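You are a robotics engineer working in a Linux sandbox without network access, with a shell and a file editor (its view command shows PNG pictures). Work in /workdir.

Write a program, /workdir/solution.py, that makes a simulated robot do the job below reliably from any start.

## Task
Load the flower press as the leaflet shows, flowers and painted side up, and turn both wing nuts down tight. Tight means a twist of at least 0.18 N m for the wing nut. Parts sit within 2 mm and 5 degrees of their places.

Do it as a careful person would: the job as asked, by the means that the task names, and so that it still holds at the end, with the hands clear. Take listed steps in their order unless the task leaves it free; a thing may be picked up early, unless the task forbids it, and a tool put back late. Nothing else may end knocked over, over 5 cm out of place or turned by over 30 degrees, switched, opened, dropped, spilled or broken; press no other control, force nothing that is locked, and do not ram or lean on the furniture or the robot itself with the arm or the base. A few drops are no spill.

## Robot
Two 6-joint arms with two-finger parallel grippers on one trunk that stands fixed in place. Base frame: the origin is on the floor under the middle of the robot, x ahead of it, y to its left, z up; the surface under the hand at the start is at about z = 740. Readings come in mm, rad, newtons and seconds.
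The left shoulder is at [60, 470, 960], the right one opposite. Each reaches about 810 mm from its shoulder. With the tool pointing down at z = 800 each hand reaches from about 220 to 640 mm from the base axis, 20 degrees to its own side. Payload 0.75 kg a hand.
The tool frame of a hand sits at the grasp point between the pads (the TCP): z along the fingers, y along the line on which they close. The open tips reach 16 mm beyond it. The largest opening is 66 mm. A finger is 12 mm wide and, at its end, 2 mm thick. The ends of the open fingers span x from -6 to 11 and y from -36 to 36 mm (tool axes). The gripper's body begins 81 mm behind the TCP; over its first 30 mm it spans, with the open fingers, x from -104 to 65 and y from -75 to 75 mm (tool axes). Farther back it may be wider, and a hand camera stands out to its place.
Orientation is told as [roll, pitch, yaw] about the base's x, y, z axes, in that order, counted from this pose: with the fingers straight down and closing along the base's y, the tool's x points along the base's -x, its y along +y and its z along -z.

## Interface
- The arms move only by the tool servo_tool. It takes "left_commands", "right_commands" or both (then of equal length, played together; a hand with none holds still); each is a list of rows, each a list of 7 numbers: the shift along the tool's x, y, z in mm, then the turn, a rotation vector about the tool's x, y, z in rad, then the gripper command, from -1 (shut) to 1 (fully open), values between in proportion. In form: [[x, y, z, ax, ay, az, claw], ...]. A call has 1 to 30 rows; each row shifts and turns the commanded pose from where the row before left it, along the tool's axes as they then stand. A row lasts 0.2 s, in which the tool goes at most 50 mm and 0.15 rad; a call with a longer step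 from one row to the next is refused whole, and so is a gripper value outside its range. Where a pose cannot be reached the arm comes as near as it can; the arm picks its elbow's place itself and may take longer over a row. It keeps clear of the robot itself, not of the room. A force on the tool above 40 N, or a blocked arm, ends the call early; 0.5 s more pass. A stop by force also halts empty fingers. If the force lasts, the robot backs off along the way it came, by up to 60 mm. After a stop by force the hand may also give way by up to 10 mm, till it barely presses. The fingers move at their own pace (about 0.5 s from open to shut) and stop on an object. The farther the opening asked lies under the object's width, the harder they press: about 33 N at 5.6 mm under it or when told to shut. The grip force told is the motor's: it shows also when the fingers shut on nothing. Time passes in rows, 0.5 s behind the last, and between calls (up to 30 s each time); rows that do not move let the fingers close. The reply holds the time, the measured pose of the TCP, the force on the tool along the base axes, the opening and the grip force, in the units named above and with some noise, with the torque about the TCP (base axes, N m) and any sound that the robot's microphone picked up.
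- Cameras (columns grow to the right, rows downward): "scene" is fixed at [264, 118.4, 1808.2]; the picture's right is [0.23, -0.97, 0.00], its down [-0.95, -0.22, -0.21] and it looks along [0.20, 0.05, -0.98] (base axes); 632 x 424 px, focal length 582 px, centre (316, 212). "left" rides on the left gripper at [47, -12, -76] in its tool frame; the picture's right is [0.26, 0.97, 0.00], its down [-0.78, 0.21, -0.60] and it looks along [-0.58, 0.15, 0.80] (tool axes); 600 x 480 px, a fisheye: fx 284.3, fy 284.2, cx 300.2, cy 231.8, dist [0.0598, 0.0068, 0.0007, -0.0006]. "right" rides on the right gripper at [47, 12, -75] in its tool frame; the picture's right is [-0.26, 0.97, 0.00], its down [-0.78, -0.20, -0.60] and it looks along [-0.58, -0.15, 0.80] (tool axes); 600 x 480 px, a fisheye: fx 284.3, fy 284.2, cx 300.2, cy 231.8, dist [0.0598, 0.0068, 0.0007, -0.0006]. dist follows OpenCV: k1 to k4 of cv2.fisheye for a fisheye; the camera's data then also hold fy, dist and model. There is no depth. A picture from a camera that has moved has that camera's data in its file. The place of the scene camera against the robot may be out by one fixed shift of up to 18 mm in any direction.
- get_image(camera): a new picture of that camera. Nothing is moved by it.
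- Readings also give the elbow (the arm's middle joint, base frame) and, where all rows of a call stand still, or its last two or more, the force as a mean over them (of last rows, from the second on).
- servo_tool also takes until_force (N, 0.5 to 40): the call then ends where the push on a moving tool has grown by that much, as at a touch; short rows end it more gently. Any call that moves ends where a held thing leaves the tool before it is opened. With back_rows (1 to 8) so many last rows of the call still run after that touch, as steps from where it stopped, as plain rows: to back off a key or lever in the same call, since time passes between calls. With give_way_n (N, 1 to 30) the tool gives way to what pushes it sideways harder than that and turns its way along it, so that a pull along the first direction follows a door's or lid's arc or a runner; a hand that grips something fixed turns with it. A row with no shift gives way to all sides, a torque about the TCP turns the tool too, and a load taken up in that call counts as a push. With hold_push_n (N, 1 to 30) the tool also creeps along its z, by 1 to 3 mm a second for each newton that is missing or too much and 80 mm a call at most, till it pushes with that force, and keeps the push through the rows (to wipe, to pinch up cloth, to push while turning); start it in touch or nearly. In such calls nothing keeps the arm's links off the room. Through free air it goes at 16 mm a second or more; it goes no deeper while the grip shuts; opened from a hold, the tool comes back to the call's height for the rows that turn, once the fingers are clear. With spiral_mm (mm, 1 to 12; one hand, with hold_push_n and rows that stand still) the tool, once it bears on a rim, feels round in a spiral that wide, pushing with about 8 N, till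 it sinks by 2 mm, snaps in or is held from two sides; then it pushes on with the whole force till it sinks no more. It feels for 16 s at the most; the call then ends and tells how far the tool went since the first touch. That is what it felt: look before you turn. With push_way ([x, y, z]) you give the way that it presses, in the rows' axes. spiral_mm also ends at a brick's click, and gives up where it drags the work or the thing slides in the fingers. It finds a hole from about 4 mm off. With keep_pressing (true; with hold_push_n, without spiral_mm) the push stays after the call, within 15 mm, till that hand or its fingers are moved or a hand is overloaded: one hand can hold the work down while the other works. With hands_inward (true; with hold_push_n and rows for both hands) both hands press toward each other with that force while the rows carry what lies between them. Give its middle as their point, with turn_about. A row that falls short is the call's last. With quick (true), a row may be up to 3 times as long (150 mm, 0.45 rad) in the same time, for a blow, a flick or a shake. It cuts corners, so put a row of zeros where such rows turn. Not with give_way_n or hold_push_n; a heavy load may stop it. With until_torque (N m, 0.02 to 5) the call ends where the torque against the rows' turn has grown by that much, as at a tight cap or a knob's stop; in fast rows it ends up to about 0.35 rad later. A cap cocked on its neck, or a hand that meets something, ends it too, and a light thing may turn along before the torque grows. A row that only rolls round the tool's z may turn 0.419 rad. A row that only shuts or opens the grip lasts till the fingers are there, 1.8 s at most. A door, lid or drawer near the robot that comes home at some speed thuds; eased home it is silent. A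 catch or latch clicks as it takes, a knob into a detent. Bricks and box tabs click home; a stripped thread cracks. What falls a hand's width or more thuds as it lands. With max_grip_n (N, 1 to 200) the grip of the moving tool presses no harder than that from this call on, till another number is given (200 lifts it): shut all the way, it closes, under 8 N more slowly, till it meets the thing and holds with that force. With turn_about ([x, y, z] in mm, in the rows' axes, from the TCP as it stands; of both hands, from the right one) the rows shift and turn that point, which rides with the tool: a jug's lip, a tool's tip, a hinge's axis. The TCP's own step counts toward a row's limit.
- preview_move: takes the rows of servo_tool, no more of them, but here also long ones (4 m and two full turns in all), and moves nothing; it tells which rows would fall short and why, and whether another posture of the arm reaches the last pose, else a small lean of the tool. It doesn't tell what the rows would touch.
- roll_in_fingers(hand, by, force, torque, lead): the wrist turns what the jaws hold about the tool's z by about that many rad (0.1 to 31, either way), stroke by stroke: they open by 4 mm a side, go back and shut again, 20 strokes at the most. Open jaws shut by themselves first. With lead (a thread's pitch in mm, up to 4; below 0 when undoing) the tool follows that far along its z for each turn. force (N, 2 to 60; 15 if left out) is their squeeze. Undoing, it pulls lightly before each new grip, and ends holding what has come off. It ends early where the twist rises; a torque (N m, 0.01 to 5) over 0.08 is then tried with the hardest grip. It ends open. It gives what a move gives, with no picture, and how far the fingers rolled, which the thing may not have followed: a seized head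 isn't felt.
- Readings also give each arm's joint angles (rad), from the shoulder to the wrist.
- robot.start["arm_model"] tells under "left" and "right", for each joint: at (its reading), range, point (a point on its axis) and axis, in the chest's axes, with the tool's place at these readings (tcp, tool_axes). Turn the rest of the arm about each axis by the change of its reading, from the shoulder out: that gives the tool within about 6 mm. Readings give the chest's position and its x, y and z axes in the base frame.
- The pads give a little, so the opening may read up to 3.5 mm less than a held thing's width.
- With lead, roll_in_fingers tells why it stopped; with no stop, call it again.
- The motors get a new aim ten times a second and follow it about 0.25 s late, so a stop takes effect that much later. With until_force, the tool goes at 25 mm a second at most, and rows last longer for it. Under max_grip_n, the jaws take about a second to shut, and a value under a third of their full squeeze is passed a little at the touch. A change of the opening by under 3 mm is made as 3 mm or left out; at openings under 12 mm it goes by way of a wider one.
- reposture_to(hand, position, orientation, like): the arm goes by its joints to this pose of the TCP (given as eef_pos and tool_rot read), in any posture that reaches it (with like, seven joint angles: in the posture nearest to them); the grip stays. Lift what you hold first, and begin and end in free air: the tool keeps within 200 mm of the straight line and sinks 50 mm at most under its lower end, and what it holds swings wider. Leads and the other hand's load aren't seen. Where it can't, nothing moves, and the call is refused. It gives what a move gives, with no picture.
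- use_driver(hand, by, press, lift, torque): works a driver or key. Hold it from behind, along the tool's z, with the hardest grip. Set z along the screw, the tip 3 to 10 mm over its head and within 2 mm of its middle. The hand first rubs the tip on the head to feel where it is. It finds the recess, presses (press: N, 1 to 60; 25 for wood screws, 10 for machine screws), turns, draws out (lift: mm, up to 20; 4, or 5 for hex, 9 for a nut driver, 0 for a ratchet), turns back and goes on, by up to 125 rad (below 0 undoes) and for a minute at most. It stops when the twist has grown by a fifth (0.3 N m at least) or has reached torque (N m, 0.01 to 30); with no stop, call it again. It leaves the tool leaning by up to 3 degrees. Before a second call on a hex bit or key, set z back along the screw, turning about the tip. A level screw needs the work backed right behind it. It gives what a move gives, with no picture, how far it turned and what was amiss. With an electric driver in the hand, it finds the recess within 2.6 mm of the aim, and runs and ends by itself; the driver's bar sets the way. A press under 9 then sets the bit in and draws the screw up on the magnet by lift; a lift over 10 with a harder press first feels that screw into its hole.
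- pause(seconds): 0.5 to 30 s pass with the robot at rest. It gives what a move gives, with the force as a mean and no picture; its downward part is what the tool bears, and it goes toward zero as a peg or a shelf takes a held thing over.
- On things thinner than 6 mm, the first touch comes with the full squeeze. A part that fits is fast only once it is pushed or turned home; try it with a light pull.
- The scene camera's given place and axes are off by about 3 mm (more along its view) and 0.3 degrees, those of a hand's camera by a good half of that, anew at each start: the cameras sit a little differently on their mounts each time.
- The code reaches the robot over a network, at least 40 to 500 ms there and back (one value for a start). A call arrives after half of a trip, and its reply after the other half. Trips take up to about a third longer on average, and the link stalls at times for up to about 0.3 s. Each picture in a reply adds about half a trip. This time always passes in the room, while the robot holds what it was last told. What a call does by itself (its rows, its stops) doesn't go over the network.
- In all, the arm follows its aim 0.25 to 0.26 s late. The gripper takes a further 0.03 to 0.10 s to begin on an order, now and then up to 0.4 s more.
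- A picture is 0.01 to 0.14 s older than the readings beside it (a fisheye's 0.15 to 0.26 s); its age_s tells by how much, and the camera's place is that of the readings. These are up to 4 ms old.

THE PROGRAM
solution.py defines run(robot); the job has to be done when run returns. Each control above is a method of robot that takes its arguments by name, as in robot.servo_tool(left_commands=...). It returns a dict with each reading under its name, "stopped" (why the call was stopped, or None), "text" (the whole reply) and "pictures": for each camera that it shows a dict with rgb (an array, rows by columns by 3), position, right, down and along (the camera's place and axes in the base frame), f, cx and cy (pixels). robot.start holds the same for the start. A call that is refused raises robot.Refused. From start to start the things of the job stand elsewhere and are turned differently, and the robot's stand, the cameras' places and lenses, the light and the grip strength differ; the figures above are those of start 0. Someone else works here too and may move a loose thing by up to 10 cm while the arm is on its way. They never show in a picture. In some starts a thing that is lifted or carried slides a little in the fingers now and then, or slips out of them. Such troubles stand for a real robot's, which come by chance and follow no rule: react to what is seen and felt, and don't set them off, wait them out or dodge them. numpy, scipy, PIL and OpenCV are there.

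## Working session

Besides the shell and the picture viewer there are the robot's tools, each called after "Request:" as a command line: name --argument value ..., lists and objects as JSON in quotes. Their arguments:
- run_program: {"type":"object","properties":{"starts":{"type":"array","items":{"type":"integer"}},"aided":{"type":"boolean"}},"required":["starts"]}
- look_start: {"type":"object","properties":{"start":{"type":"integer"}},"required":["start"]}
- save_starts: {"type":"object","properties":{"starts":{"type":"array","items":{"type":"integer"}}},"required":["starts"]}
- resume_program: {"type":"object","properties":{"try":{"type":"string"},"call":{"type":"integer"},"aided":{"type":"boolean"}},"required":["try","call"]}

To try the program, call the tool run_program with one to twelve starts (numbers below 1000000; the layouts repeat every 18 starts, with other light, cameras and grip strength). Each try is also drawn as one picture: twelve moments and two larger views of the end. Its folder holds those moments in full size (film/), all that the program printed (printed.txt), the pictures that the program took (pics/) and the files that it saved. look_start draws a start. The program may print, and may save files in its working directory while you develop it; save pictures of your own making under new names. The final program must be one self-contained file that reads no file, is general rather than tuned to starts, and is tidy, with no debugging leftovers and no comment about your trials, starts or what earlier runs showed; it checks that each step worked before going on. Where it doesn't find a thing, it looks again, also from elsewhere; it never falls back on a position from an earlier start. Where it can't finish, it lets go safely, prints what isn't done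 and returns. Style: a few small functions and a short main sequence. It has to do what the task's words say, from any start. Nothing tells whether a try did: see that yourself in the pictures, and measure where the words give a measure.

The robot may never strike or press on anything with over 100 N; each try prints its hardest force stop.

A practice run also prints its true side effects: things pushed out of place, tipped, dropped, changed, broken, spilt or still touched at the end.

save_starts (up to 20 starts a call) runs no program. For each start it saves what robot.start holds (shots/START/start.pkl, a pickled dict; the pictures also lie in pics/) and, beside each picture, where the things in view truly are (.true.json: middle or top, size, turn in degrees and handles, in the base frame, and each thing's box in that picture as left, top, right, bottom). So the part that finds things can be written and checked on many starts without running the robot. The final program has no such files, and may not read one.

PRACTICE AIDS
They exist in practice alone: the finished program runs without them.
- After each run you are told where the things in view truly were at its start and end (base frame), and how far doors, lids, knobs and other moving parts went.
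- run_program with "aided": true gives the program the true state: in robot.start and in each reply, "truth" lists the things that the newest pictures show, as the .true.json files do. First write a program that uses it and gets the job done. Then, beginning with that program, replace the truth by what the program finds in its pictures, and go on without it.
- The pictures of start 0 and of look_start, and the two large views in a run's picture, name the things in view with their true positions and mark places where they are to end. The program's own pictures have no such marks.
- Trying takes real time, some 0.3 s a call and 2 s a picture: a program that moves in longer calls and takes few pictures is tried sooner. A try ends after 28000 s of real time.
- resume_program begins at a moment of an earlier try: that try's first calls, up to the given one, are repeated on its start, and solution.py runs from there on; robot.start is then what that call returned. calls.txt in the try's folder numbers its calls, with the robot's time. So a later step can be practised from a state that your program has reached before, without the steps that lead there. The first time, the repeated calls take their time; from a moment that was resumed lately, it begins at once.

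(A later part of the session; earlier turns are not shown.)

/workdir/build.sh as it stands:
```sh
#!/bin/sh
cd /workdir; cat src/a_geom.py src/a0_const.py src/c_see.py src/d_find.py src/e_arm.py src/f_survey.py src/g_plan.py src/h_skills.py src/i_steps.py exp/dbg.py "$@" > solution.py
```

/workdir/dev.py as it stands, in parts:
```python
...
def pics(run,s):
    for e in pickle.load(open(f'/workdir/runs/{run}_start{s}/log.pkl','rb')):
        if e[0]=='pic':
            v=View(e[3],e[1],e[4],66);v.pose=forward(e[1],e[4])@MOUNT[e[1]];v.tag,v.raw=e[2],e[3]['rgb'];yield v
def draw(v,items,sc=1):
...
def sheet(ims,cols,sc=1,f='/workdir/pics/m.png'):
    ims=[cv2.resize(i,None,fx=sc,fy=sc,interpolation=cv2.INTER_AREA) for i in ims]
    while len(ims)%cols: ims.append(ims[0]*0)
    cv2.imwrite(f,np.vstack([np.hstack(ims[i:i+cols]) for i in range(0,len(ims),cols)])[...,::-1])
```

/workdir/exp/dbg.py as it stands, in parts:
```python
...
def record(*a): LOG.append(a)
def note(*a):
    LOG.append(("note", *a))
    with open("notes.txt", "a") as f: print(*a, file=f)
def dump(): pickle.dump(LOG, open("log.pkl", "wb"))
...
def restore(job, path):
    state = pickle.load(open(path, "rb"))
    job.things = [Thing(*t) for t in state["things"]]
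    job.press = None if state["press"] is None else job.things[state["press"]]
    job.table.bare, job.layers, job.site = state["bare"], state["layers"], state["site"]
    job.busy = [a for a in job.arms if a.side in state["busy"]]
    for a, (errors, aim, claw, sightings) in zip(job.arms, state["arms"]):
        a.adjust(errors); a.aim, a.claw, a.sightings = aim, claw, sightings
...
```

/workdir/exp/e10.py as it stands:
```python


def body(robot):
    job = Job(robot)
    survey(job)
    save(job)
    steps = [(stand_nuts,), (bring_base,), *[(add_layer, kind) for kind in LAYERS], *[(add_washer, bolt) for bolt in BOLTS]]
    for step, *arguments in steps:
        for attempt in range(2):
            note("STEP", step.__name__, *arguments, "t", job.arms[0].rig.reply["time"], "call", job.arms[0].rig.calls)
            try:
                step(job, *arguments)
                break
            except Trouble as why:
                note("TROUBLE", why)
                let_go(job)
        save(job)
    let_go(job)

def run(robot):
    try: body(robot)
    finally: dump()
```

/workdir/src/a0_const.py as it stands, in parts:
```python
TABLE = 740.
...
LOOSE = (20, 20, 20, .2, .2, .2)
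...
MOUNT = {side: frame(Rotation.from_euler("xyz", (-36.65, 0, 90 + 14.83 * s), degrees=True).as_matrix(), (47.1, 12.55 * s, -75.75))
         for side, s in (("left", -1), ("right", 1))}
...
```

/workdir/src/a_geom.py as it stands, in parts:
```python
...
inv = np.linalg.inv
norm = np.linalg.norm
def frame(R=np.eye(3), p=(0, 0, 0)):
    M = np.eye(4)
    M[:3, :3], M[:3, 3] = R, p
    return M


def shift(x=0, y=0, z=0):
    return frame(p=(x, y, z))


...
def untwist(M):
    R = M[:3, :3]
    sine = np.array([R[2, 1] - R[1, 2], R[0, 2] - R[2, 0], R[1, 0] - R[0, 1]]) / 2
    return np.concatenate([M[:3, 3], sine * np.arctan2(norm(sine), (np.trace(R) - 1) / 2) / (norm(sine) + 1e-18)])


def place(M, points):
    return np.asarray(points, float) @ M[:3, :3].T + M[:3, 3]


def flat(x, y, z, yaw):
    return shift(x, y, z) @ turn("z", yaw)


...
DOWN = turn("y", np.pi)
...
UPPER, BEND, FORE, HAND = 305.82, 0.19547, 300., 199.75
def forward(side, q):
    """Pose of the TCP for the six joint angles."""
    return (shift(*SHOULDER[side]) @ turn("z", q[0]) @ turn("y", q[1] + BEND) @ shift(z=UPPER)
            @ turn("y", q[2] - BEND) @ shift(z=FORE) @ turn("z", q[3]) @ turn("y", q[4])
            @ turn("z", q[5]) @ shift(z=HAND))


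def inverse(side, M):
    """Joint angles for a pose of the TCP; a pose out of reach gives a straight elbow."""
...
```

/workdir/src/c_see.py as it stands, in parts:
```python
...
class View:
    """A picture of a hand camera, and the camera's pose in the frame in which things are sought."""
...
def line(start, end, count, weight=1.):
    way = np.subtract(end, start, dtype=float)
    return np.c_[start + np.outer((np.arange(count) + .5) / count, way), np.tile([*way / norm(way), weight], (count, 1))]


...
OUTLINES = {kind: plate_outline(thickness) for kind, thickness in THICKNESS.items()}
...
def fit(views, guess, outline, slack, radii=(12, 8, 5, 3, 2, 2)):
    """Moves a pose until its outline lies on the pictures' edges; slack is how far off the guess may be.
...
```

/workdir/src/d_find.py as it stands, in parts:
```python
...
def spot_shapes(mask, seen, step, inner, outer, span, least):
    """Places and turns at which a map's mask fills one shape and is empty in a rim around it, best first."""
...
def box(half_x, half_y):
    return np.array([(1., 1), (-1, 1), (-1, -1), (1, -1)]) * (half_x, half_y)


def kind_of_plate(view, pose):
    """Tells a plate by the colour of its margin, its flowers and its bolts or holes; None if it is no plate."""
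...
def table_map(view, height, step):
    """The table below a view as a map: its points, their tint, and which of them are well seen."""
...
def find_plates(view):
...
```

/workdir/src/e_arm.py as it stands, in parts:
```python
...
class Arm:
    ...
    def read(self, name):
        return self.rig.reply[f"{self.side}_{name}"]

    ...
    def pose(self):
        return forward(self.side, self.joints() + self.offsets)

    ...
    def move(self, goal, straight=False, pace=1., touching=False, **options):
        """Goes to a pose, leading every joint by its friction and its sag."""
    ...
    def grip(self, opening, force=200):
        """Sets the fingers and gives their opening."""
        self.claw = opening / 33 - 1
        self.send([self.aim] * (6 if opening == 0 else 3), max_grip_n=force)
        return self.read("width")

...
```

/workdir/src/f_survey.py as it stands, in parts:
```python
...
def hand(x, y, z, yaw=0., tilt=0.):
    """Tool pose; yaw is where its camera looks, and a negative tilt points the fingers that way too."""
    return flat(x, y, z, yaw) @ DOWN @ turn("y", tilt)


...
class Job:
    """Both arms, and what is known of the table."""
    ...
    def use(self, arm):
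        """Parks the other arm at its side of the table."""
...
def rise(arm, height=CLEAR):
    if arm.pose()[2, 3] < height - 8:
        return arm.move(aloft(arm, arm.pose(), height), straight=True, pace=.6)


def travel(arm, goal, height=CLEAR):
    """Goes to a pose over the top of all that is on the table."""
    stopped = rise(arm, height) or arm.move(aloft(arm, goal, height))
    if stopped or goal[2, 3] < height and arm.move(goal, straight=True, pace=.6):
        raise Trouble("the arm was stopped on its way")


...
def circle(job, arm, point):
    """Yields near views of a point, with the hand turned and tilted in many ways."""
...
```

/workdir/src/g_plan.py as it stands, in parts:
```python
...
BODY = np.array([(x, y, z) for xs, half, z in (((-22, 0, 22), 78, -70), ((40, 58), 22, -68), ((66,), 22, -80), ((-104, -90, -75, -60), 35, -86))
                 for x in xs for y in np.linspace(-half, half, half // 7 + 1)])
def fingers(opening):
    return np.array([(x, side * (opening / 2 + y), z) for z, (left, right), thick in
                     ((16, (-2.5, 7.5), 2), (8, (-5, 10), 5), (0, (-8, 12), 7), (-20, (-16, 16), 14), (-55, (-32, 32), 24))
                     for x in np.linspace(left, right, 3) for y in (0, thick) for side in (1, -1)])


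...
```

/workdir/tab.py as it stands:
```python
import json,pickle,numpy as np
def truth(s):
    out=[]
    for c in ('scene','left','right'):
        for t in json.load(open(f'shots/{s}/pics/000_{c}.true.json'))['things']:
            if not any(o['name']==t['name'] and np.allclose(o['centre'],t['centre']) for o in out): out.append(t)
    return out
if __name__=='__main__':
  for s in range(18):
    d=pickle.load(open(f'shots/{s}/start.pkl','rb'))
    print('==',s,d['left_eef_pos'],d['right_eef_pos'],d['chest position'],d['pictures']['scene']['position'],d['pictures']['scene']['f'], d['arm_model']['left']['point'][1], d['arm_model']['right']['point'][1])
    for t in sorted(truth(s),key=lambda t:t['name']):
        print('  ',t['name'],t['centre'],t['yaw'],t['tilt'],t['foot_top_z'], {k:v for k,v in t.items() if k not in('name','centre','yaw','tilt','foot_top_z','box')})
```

```bash
cd /workdir && sed -i 's/    LOG.append(("note", \*a))/    LOG.append(("note", " ".join(map(str, a))))/' exp/dbg.py && for s in 1 13; do cut -c1-420 runs/013_start$s/notes.txt | grep -v calibrated; done
```

```text
groups [('fern', 3, array([ 528., -135.])), ('pad', 2, array([ 511., -304.])), ('pad', 2, array([495., 434.])), ('pad', 2, array([522., 354.])), ('daisy', 2, array([ 520., -219.])), ('board', 1, array([ 509., -483.])), ('violet', 1, array([467., 514.])), ('nut', 3, array([347., -77.])), ('nut', 3, array([301.,  71.])), ('pad', 1, array([549., 273.])), ('washer', 3, array([387.,  17.])), ('washer', 1, array([391., 111
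STEP stand_nuts t 113.2 call 57
plan ('right', 'nut', array([341., -83., 747.]), 0, np.float64(1.9), array([280., 180., 741.]))
refit nut [  0.09   0.5   -0.76   7.23  -0.35 -12.97] 0.62
refit nut [ 0.09  0.34  0.29 13.78 -3.92  1.53] 0.57
at grasp [ 0.29 -0.72  0.65  1.69 -3.76 -4.6 ]
width 32.8 22.8
in hand nut [ -0.54  -0.9    1.5  -13.    -1.1    6.66] 0.61 32.8
in hand nut [-0.77  0.03  0.63 -0.36 22.13 -5.58] 0.46 32.8
set down [-0.58  0.11 -0.96  1.5   4.31 -1.66]
refit nut [ -4.23   1.18  -0.22   0.71   0.96 -86.51] 0.44
plan ('left', 'nut', array([301.,  71., 747.]), 0, np.float64(1.5), array([ 295., -180.,  740.]))
stopped left None ["left hand out of reach, approached as far as the arm can: row 3 (row 3: the arm would meet the robot's body; short by 12.0 mm and 0.0 rad)"]
TROUBLE the arm was stopped on its way
STEP stand_nuts t 197.6 call 87
plan ('left', 'nut', array([301.,  71., 747.]), 0, np.float64(1.5), array([ 295., -180.,  740.]))
stopped left None ["left hand out of reach, approached as far as the arm can: row 3 (row 3: the arm would meet the robot's body; short by 10.0 mm and 0.0 rad)"]
TROUBLE the arm was stopped on its way
STEP bring_base t 205.8 call 92
plan None
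TROUBLE found no way to take the base
STEP bring_base t 207.3 call 93
plan None
TROUBLE found no way to take the base
STEP add_layer pad t 208.6 call 94
groups [('daisy', 3, array([ 565., -135.])), ('violet', 3, array([616., 556.])), ('board', 2, array([ 624., -424.])), ('pad', 2, array([605., 470.])), ('pad', 2, array([595., 387.])), ('pad', 3, array([ 583., -219.])), ('fern', 2, array([548., -51.])), ('pad', 2, array([583., 300.])), ('washer', 4, array([531., 104.])), ('nut', 3, array([299.,  97.])), ('washer', 3, array([391., 106.])), ('nut', 2, array([401., 281.]
STEP stand_nuts t 108.2 call 57
plan ('left', 'nut', array([299.,  97., 747.]), 0, np.float64(1.6), array([ 385., -135.,  740.]))
refit nut [ 0.02  1.48  0.13  9.66 -2.9  22.68] 0.6
refit nut [-0.16  0.02  0.47 -5.62 -3.25 30.05] 0.51
at grasp [ 0.6   0.74 -5.35 11.   -4.95  7.96]
width 32.7 24.3
in hand nut [ -0.11   0.62  -0.37   1.67 -15.61  -2.65] 0.63 32.7
in hand nut [-0.35  0.27 -0.    7.6  10.18  2.59] 0.57 32.7
set down [ 2.1   0.8   6.84  6.07 -9.1   0.44]
refit nut [ 7.07  0.99  0.16  0.25  0.25 12.54] 0.18
TROUBLE the nut is not where it was
STEP stand_nuts t 186.3 call 89
plan ('left', 'nut', array([401., 281., 747.]), 0, np.float64(2.3), array([ 280., -180.,  741.]))
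refit nut [ 0.06 -0.31  0.3   5.37 -0.81 -0.93] 0.61
refit nut [ 0.07 -0.06  0.06  1.57  0.36 -5.76] 0.6
at grasp [-0.57  0.26 -0.92  0.69  1.23  1.84]
width 32.7 23.4
in hand nut [-0.33  0.31  1.45  1.09 -2.33 -3.19] 0.61 32.7
in hand nut [-0.54  0.15  0.03  3.31 11.99 -3.45] 0.44 32.7
set down [  1.28   1.7    8.29  -0.47 -12.28   7.87]
refit nut [   5.83   -0.57    0.02    0.74    0.02 -219.22] 0.1
TROUBLE the nut is not where it was
STEP bring_base t 234.6 call 115
plan None
TROUBLE found no way to take the base
STEP bring_base t 236.0 call 116
plan None
TROUBLE found no way to take the base
STEP add_layer pad t 237.2 call 117
```

View /workdir/runs/013_start13/film.png

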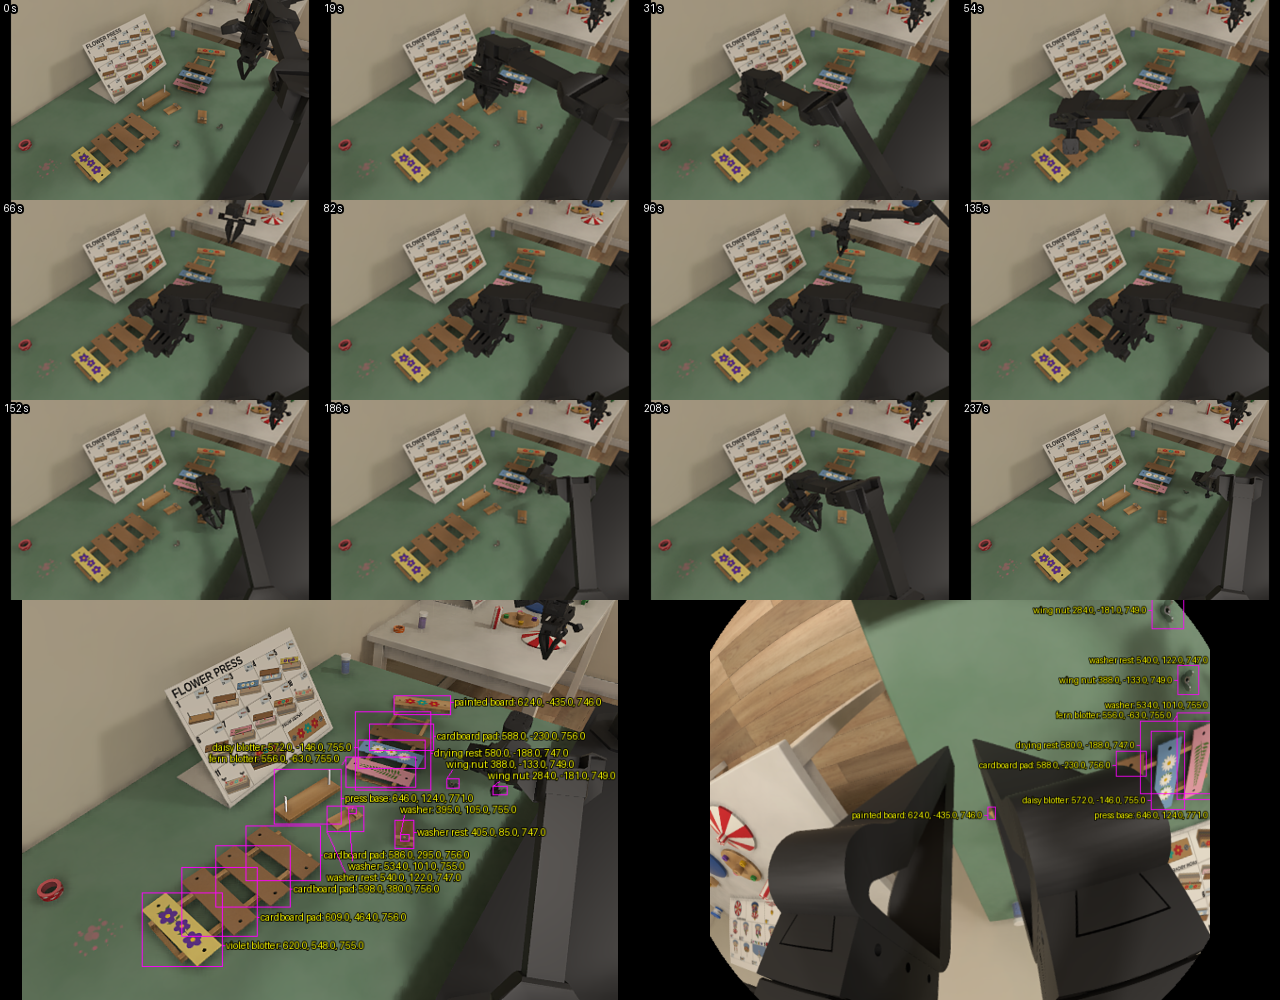

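```bash
cd /workdir && ls runs/013_start13/pics | grep png | tail -14 | tr '\n' ' '; cat mont.py; cd runs/013_start13; python ../../mont.py /workdir/pics/m.png 4 .7 $(ls pics/*.png | tail -10)
```

```text
066_right.png 068_right.png 071_right.png 073_right.png 081_left.png 085_left.png 094_left.png 099_left.png 109_left.png 117_left.png 120_left.png 124_left.png 129_left.png 139_left.png import sys
from PIL import Image, ImageDraw
def mont(files,out,cols=3,scale=1.0,crop=None):
    ims=[Image.open(f).convert('RGB') for f in files]
    if crop: ims=[i.crop(crop) for i in ims]
    ims=[i.resize((int(i.width*scale),int(i.height*scale)),Image.LANCZOS) for i in ims]
    w=max(i.width for i in ims);h=max(i.height for i in ims)
    W=Image.new('RGB',(w*min(cols,len(ims)),h*((len(ims)+cols-1)//cols)))
    for k,i in enumerate(ims):
        ImageDraw.Draw(i).text((4,4),files[k].split('/')[-1],fill=(255,255,0))
        W.paste(i,(w*(k%cols),h*(k//cols)))
    W.save(out)
if __name__=='__main__':
    mont(sys.argv[4:],sys.argv[1],int(sys.argv[2]),float(sys.argv[3]))
```

View /workdir/pics/m.png

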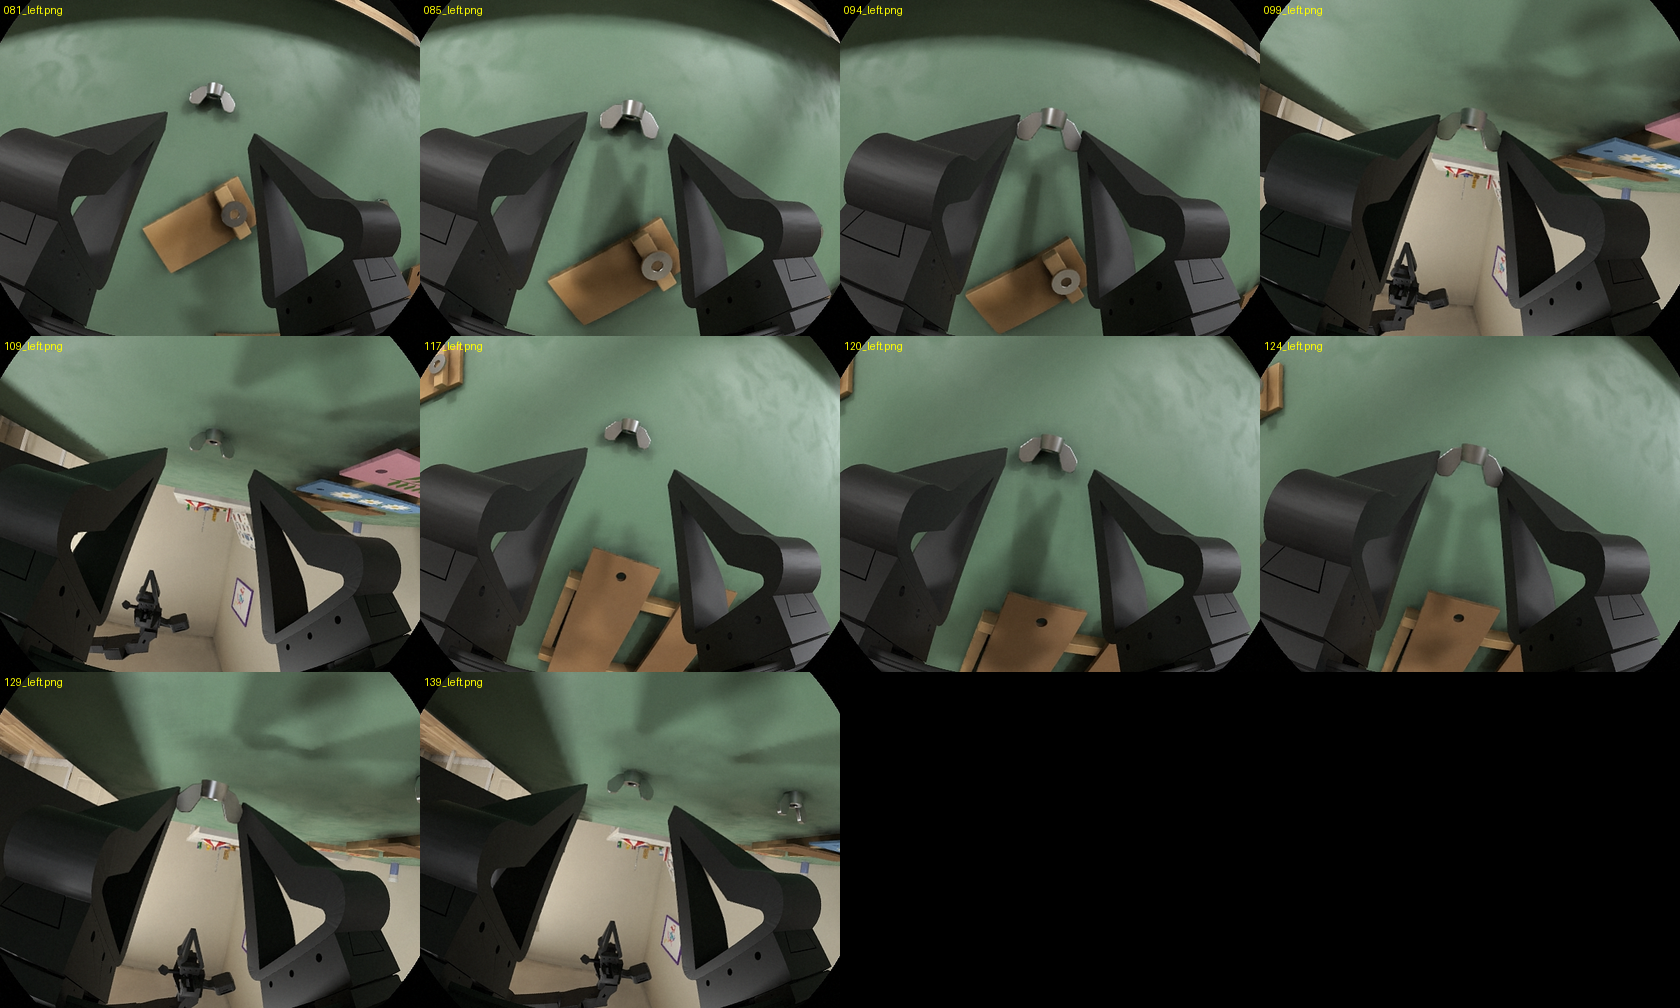

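```bash
cd /workdir && sed -n 56,59p runs/013_start13/calls.txt; ls runs/013_start13/*.pkl; cat >> exp/dbg.py <<'E'
def run(robot):
    import traceback
    try: body(robot)
    except Exception: note(traceback.format_exc()); print("EXCEPTION, see notes")
    finally: dump()
E
python - <<'E'
s=open('/workdir/exp/e10.py').read();open('/workdir/exp/e10.py','w').write(s[:s.index("def run(")])
E
cat > exp/e11.py <<'E'


def body(robot):
    job = Job(robot)
    restore(job, "/workdir/runs/013_start13/state_57.pkl")
    arm = job.use(job.arms[0]); arm.grip(34)
    for tilt in (0, 20, 30, 35, 40, 50, -30, -40, -45, -50, -55):
        M = hand(330, 480, TABLE, np.pi / 2 * (1 if tilt < 0 else -1), np.radians(tilt))
        low = place(M, fingers(34))[:, 2].min()
        M = shift(z=TABLE - low) @ M
        travel(arm, shift(z=35) @ M)
        for z in (20, 12, 6, 2, -2, -6):
            arm.move(shift(z=z) @ M, straight=True, pace=.15, touching=True)
            e = (arm.pose() - M)[2, 3]
            if e - z > 5: break
        P = arm.pose()
        note(tilt, "asked", z, "tips at", round(place(P, fingers(34))[:, 2].min() - TABLE, 1), "body at", round(place(P, BODY)[:, 2].min() - TABLE, 1), "tilt", round(np.degrees(np.arccos(-P[2, 2])), 1), arm.read("contact_force"), arm.read("torque"))
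    rise(arm); arm.move(hand(350, 200, 950))
    rng = np.random.default_rng(0); n = 0
    while n < 600:
        M = hand(rng.uniform(225, 360), rng.uniform(-200, 500), rng.uniform(750, 860), rng.uniform(-3.14, 3.14), rng.uniform(-.95, .75))
        q = inverse("left", M)
        if not (q[2] > BEND + .33 and abs(q[3]) < 2.8 and .2 < q[4] < 2.1 and abs(q[5]) < 2.9) or min(M[0, 3], M[0, 3] - 150 * M[0, 2]) > 275: continue
        P = [forward("left", arm.aim + t * (q - arm.aim)) for t in np.linspace(0, 1, 5)]
        try: r = robot.preview_move(left_commands=[[*untwist(inv(a) @ b).tolist(), 1] for a, b in zip(P, P[1:])])
        except robot.Refused: continue
        record("preview", M, r["text"]); n += 1
E
./build.sh exp/e11.py
cat > a30.py <<'E'
from dev import *
for s in (0,3,5,6,9,12,13,15):
    out=[]
    for v in list(pics('009',s)):
        out+=[p.kind[0] for p in find_plates(v) if p.kind in('base','board')] and [p.kind for p in find_plates(v) if p.kind in('base','board')]
    print(s,out.count('base'),out.count('board'),flush=True)
E
timeout 500 python a30.py
```

```text
56 108.2 s servo_tool
57 108.4 s get_image
58 127.8 s servo_tool
59 133.4 s servo_tool
runs/013_start13/log.pkl
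runs/013_start13/state_115.pkl
runs/013_start13/state_117.pkl
runs/013_start13/state_57.pkl
0 2 3
3 3 1
5 2 0
6 2 1
9 2 1
12 1 0
13 1 1
15 2 2
```

Request:
resume_program --try "013_start13" --call 57 --aided true

```text
start 13: the program ran to its end; ended at 368 s after 702 calls; force stops 0; side effects: none; picture: runs/014_start13/film.png
truly, at the start (base frame, mm): press base middle [646.0, 124.0, 771.0], turned -100.0 degrees; cardboard pad middle [586.0, 295.0, 756.0], turned -6.0 degrees; daisy blotter middle [572.0, -146.0, 755.0], turned 9.0 degrees; cardboard pad middle [588.0, -230.0, 756.0], turned 8.0 degrees; violet blotter middle [620.0, 548.0, 755.0], turned -6.0 degrees; cardboard pad middle [598.0, 380.0, 756.0], turned -7.0 degrees; fern blotter middle [556.0, -63.0, 755.0], turned 10.0 degrees; cardboard pad middle [609.0, 464.0, 756.0], turned -9.0 degrees; painted board middle [624.0, -435.0, 746.0], turned -157.0 degrees; washer middle [534.0, 101.0, 755.0], turned -108.0 degrees; washer middle [395.0, 105.0, 755.0], turned -63.0 degrees; wing nut middle [414.0, 279.0, 747.0], turned 93.0 degrees; wing nut middle [312.0, 94.0, 747.0], turned 77.0 degrees; washer rest middle [405.0, 85.0, 747.0], turned -63.0 degrees; drying rest middle [580.0, -188.0, 747.0], turned -79.0 degrees; washer rest middle [540.0, 122.0, 747.0], turned -108.0 degrees
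truly, at the end (base frame, mm): press base middle [646.0, 124.0, 771.0], turned -100.0 degrees; cardboard pad middle [586.0, 295.0, 756.0], turned -6.0 degrees; daisy blotter middle [572.0, -146.0, 755.0], turned 9.0 degrees; cardboard pad middle [588.0, -230.0, 756.0], turned 8.0 degrees; violet blotter middle [620.0, 548.0, 755.0], turned -6.0 degrees; cardboard pad middle [598.0, 380.0, 756.0], turned -7.0 degrees; fern blotter middle [556.0, -63.0, 755.0], turned 10.0 degrees; cardboard pad middle [609.0, 464.0, 756.0], turned -9.0 degrees; painted board middle [624.0, -435.0, 746.0], turned -157.0 degrees; washer middle [534.0, 101.0, 755.0], turned -108.0 degrees; washer middle [395.0, 105.0, 755.0], turned -63.0 degrees; wing nut middle [414.0, 279.0, 747.0], turned 93.0 degrees; wing nut middle [312.0, 94.0, 747.0], turned 77.0 degrees; washer rest middle [405.0, 85.0, 747.0], turned -63.0 degrees; washer rest middle [540.0, 122.0, 747.0], turned -108.0 degrees; drying rest middle [603.0, 421.0, 747.0], turned -98.0 degrees
```

```bash
cd /workdir; cat runs/014_start13/notes.txt | cut -c1-200; cat > a31.py <<'E'
from dev import *
P=[e for e in pickle.load(open('runs/014_start13/log.pkl','rb')) if e[0]=='preview']
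M=np.array([e[1] for e in P]);bad=np.array(['row 4' in e[2] for e in P]);print(len(P),bad.sum(),sum('body' in e[2] for e in P))
from scipy.optimize import differential_evolution
def margin(p):
    hx,hy,z0,bx,bz,wz,wr,wall,slope,zs=p
    pts=np.array([(a*hx,b*hy,-z0,1) for a in(1,-1) for b in(1,-1)]+[(-bx,b*25,-bz,1) for b in(1,-1)]+[(0,0,-wz,1)])
    W=np.einsum('nij,kj->nki',M,pts);r=np.array([0]*6+[wr])
    return (W[...,0]-r+slope*np.maximum(W[...,2]-zs,0)-wall).min(1)
r=differential_evolution(lambda p:np.log1p(np.exp(np.clip(margin(p)*np.where(bad,1,-1)/2,-30,30))).sum(),[(10,70),(60,90),(60,120),(0,130),(80,140),(120,220),(0,70),(130,190),(0,2),(760,960)],seed=0,maxiter=150,tol=1e-4)
m=margin(r.x);print(r.x,r.fun,((m<0)!=bad).sum(),m[bad].max(),m[~bad].min())
m=margin((45,75,81,0,80,150,0,163,0,0));print('mine: missed',(bad&(m>0)).sum(),'over',(~bad&(m<0)).sum())
E
python a31.py
```

```text
0 asked -6 tips at -0.3 body at 83.7 tilt 0.2 [-9.5, 1.4, 24.2] [0.11, 0.45, -0.19]
20 asked -6 tips at 0.0 body at 60.4 tilt 20.3 [-8.2, -2.2, 18.1] [0.29, 0.44, 0.01]
30 asked -6 tips at -0.2 body at 35.9 tilt 30.6 [-11.9, 0.1, 19.2] [-0.12, 0.06, -0.03]
35 asked -6 tips at -0.4 body at 23.7 tilt 35.5 [-4.8, -5.3, 17.1] [0.23, 0.59, 0.21]
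40 asked -6 tips at -0.4 body at 10.6 tilt 40.7 [-6.3, -3.4, 18.9] [0.3, 0.22, -0.09]
50 asked 2 tips at 7.5 body at -5.5 tilt 50.3 [-5.6, 1.9, 16.2] [-2.49, -0.11, -0.61]
-30 asked -6 tips at 0.7 body at 47.6 tilt 30.4 [-6.7, -2.7, 22.3] [-0.06, 0.67, 0.06]
-40 asked -6 tips at 0.5 body at 31.5 tilt 40.6 [-8.8, -2.1, 21.0] [-0.24, 0.18, -0.03]
-45 asked -6 tips at 0.7 body at 23.1 tilt 45.8 [-1.6, -3.1, 16.9] [-0.09, 0.19, 0.0]
-50 asked -6 tips at 0.8 body at 14.7 tilt 50.8 [-4.4, -7.1, 18.7] [0.23, 0.22, 0.0]
-55 asked -6 tips at 0.8 body at 6.5 tilt 55.6 [-7.9, -0.2, 19.0] [-0.22, -0.04, -0.41]
600 90 90
[ 43.67  60.    60.    97.16  95.18 120.    63.3  190.     1.08 801.86] 217.42091534911867 37 34.91702925904522 -47.77287805065441
mine: missed 36 over 104
```

```bash
cd /workdir && cat >> a31.py <<'E'
def margin(p):
    hx,hy,z0,bx,bz,wall,top,wall2,half,wr=p
    pts=np.array([(a*hx,b*hy,-z0,1) for a in(1,-1) for b in(1,-1)]+[(-bx,b*25,-bz,1) for b in(1,-1)]+[(0,0,-200,1),(0,0,-140,1)])
    W=np.einsum('nij,kj->nki',M,pts);r=np.array([0]*6+[wr,wr])
    a=np.maximum(W[...,0]-wall,W[...,2]-top)-r
    b=np.maximum(W[...,0]-wall2,abs(W[...,1])-half)-r
    return np.minimum(a,b).min(1)
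r=differential_evolution(lambda p:np.log1p(np.exp(np.clip(margin(p)*np.where(bad,1,-1)/3,-30,30))).sum(),[(10,70),(50,90),(60,120),(0,130),(80,140),(130,200),(780,1000),(0,200),(50,600),(0,70)],seed=0,maxiter=200,tol=1e-4)
m=margin(r.x);print(r.x,r.fun,((m<0)!=bad).sum(),m[bad].max(),m[~bad].min())
im=np.full((500,1500,3),255,np.uint8)
for Mi,b in zip(M,bad):
    for k,z in enumerate((-90,-200)):
        p=Mi[:3,3]+z*Mi[:3,2]
        cv2.circle(im,(int(750*k+520-p[1]*.85),int(500-(p[0]-50)*1.2)),3,(0,0,255) if b else (0,160,0),-1)
for x in(100,200,300):cv2.line(im,(0,int(500-(x-50)*1.2)),(1500,int(500-(x-50)*1.2)),(0,0,0))
for k in(0,1):cv2.line(im,(750*k+520,0),(750*k+520,500),(0,0,0))
cv2.imwrite('pics/m.png',im)
E
python a31.py | tail -1
```

```text
[ 19.82  53.41  85.1   87.02 106.91 192.   855.34 104.53 536.69   8.7 ] 122.93192548926677 40 30.784384295245133 -13.675608361433746
```

View /workdir/pics/m.png

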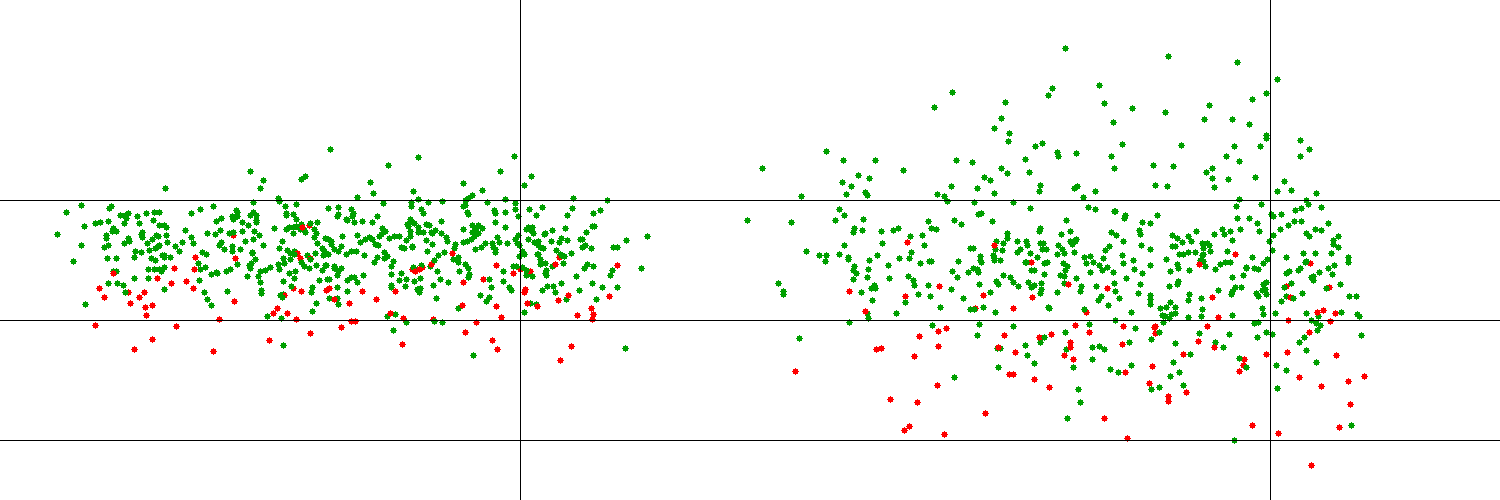

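```bash
cd /workdir && cat > a31.py <<'E'
from dev import *
P=[e for e in pickle.load(open('runs/014_start13/log.pkl','rb')) if e[0]=='preview']
M=np.array([e[1] for e in P]);bad=np.array(['row 4' in e[2] for e in P])
Q=[e for e in pickle.load(open('runs/012_start1/log.pkl','rb')) if e[0]=='preview']
M2=np.array([flat(*e[1:4],np.radians(e[4]))@DOWN for e in Q]);bad2=np.array(['row 4' in e[5] for e in Q])
M=np.r_[M,M2];bad=np.r_[bad,bad2]
from scipy.optimize import differential_evolution
def margin(p):
    hx,hy,z0,bx,by,bz,wr,wz,cx,top,slope=p
    pts=np.array([(a*hx,b*hy,-z0,1) for a in(1,-1) for b in(1,-1)]+[(-bx,b*by,-bz,1) for b in(1,-1)]+[(a*wr,b*wr,-wz,1) for a in(1,-1) for b in(1,-1)]+[(cx,0,-80,1)])
    W=np.einsum('nij,kj->nki',M,pts)
    return (W[...,0]+slope*np.maximum(W[...,2]-top,0)).min(1)
def loss(p):
    m=margin(p);return (m[~bad]<m[bad].max()+2).sum()
r=differential_evolution(loss,[(10,70),(50,90),(60,120),(60,140),(0,50),(80,150),(20,70),(130,230),(30,80),(780,950),(0,3)],seed=0,maxiter=200,tol=0)
print(r.x,r.fun,margin(r.x)[bad].max(),len(bad),bad.sum())
for p in ((22,75,80,115,35,115,40,170,60,850,1),(22,75,80,115,35,110,40,170,50,850,2),np.round(r.x,1)):
    m=margin(p);print(loss(p),np.sort(m[bad])[-5:])
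E
python a31.py
cat > a32.py <<'E'
from dev import *
import json
from PIL import Image
def picsj(d):
    for f in sorted(glob.glob(f'/workdir/runs/{d}/pics/*.json')):
        side=f.split('_')[-1][:-5]
        if side not in MOUNT or '/000_' in f: continue
        p=json.load(open(f));p['rgb']=np.array(Image.open(f[:-4]+'png').convert('RGB'))
        v=View(p,side,None,10);v.pose=frame(np.array([p['right'],p['down'],p['along']]).T,p['position']);v.raw=p['rgb'];yield v
if __name__=='__main__':
    ims=[]
    for d in('013_start1','013_start13'):
        V=list(picsj(d))
        for v in (V[0],V[1],V[2],V[13]):
            points, tint, seen = table_map(v, TABLE + 16, 2.5);items=[]
            for at, yaw in spot_shapes(norm(tint, axis=2) > .2, seen, 2.5, box(82, 24), box(96, 38), np.pi, .42):
                pose = fit([v], flat(*points[at], yaw), OUTLINES["pad"], LOOSE)[0];k=kind_of_plate(v,pose)
                m=fit([v], pose, OUTLINES[k], LOOSE, (5, 3, 2, 2))[2] if k else 0
                items.append((f'{k} {m:.2f}',pose,OUTLINES['pad']))
            ims.append(draw(v,items))
    sheet(ims,4,.7)
E
python a32.py
```

```text
[ 13.57  61.66  60.01  94.21   6.11 149.15  25.36 161.91  55.68 806.56   0.5 ] 85.0 200.23196274480316 972 190
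356 [211.41 211.41 211.41 211.41 211.41]
504 [291.41 291.41 291.41 291.41 291.41]
89 [199.11 199.43 199.49 199.5  200.1 ]
```

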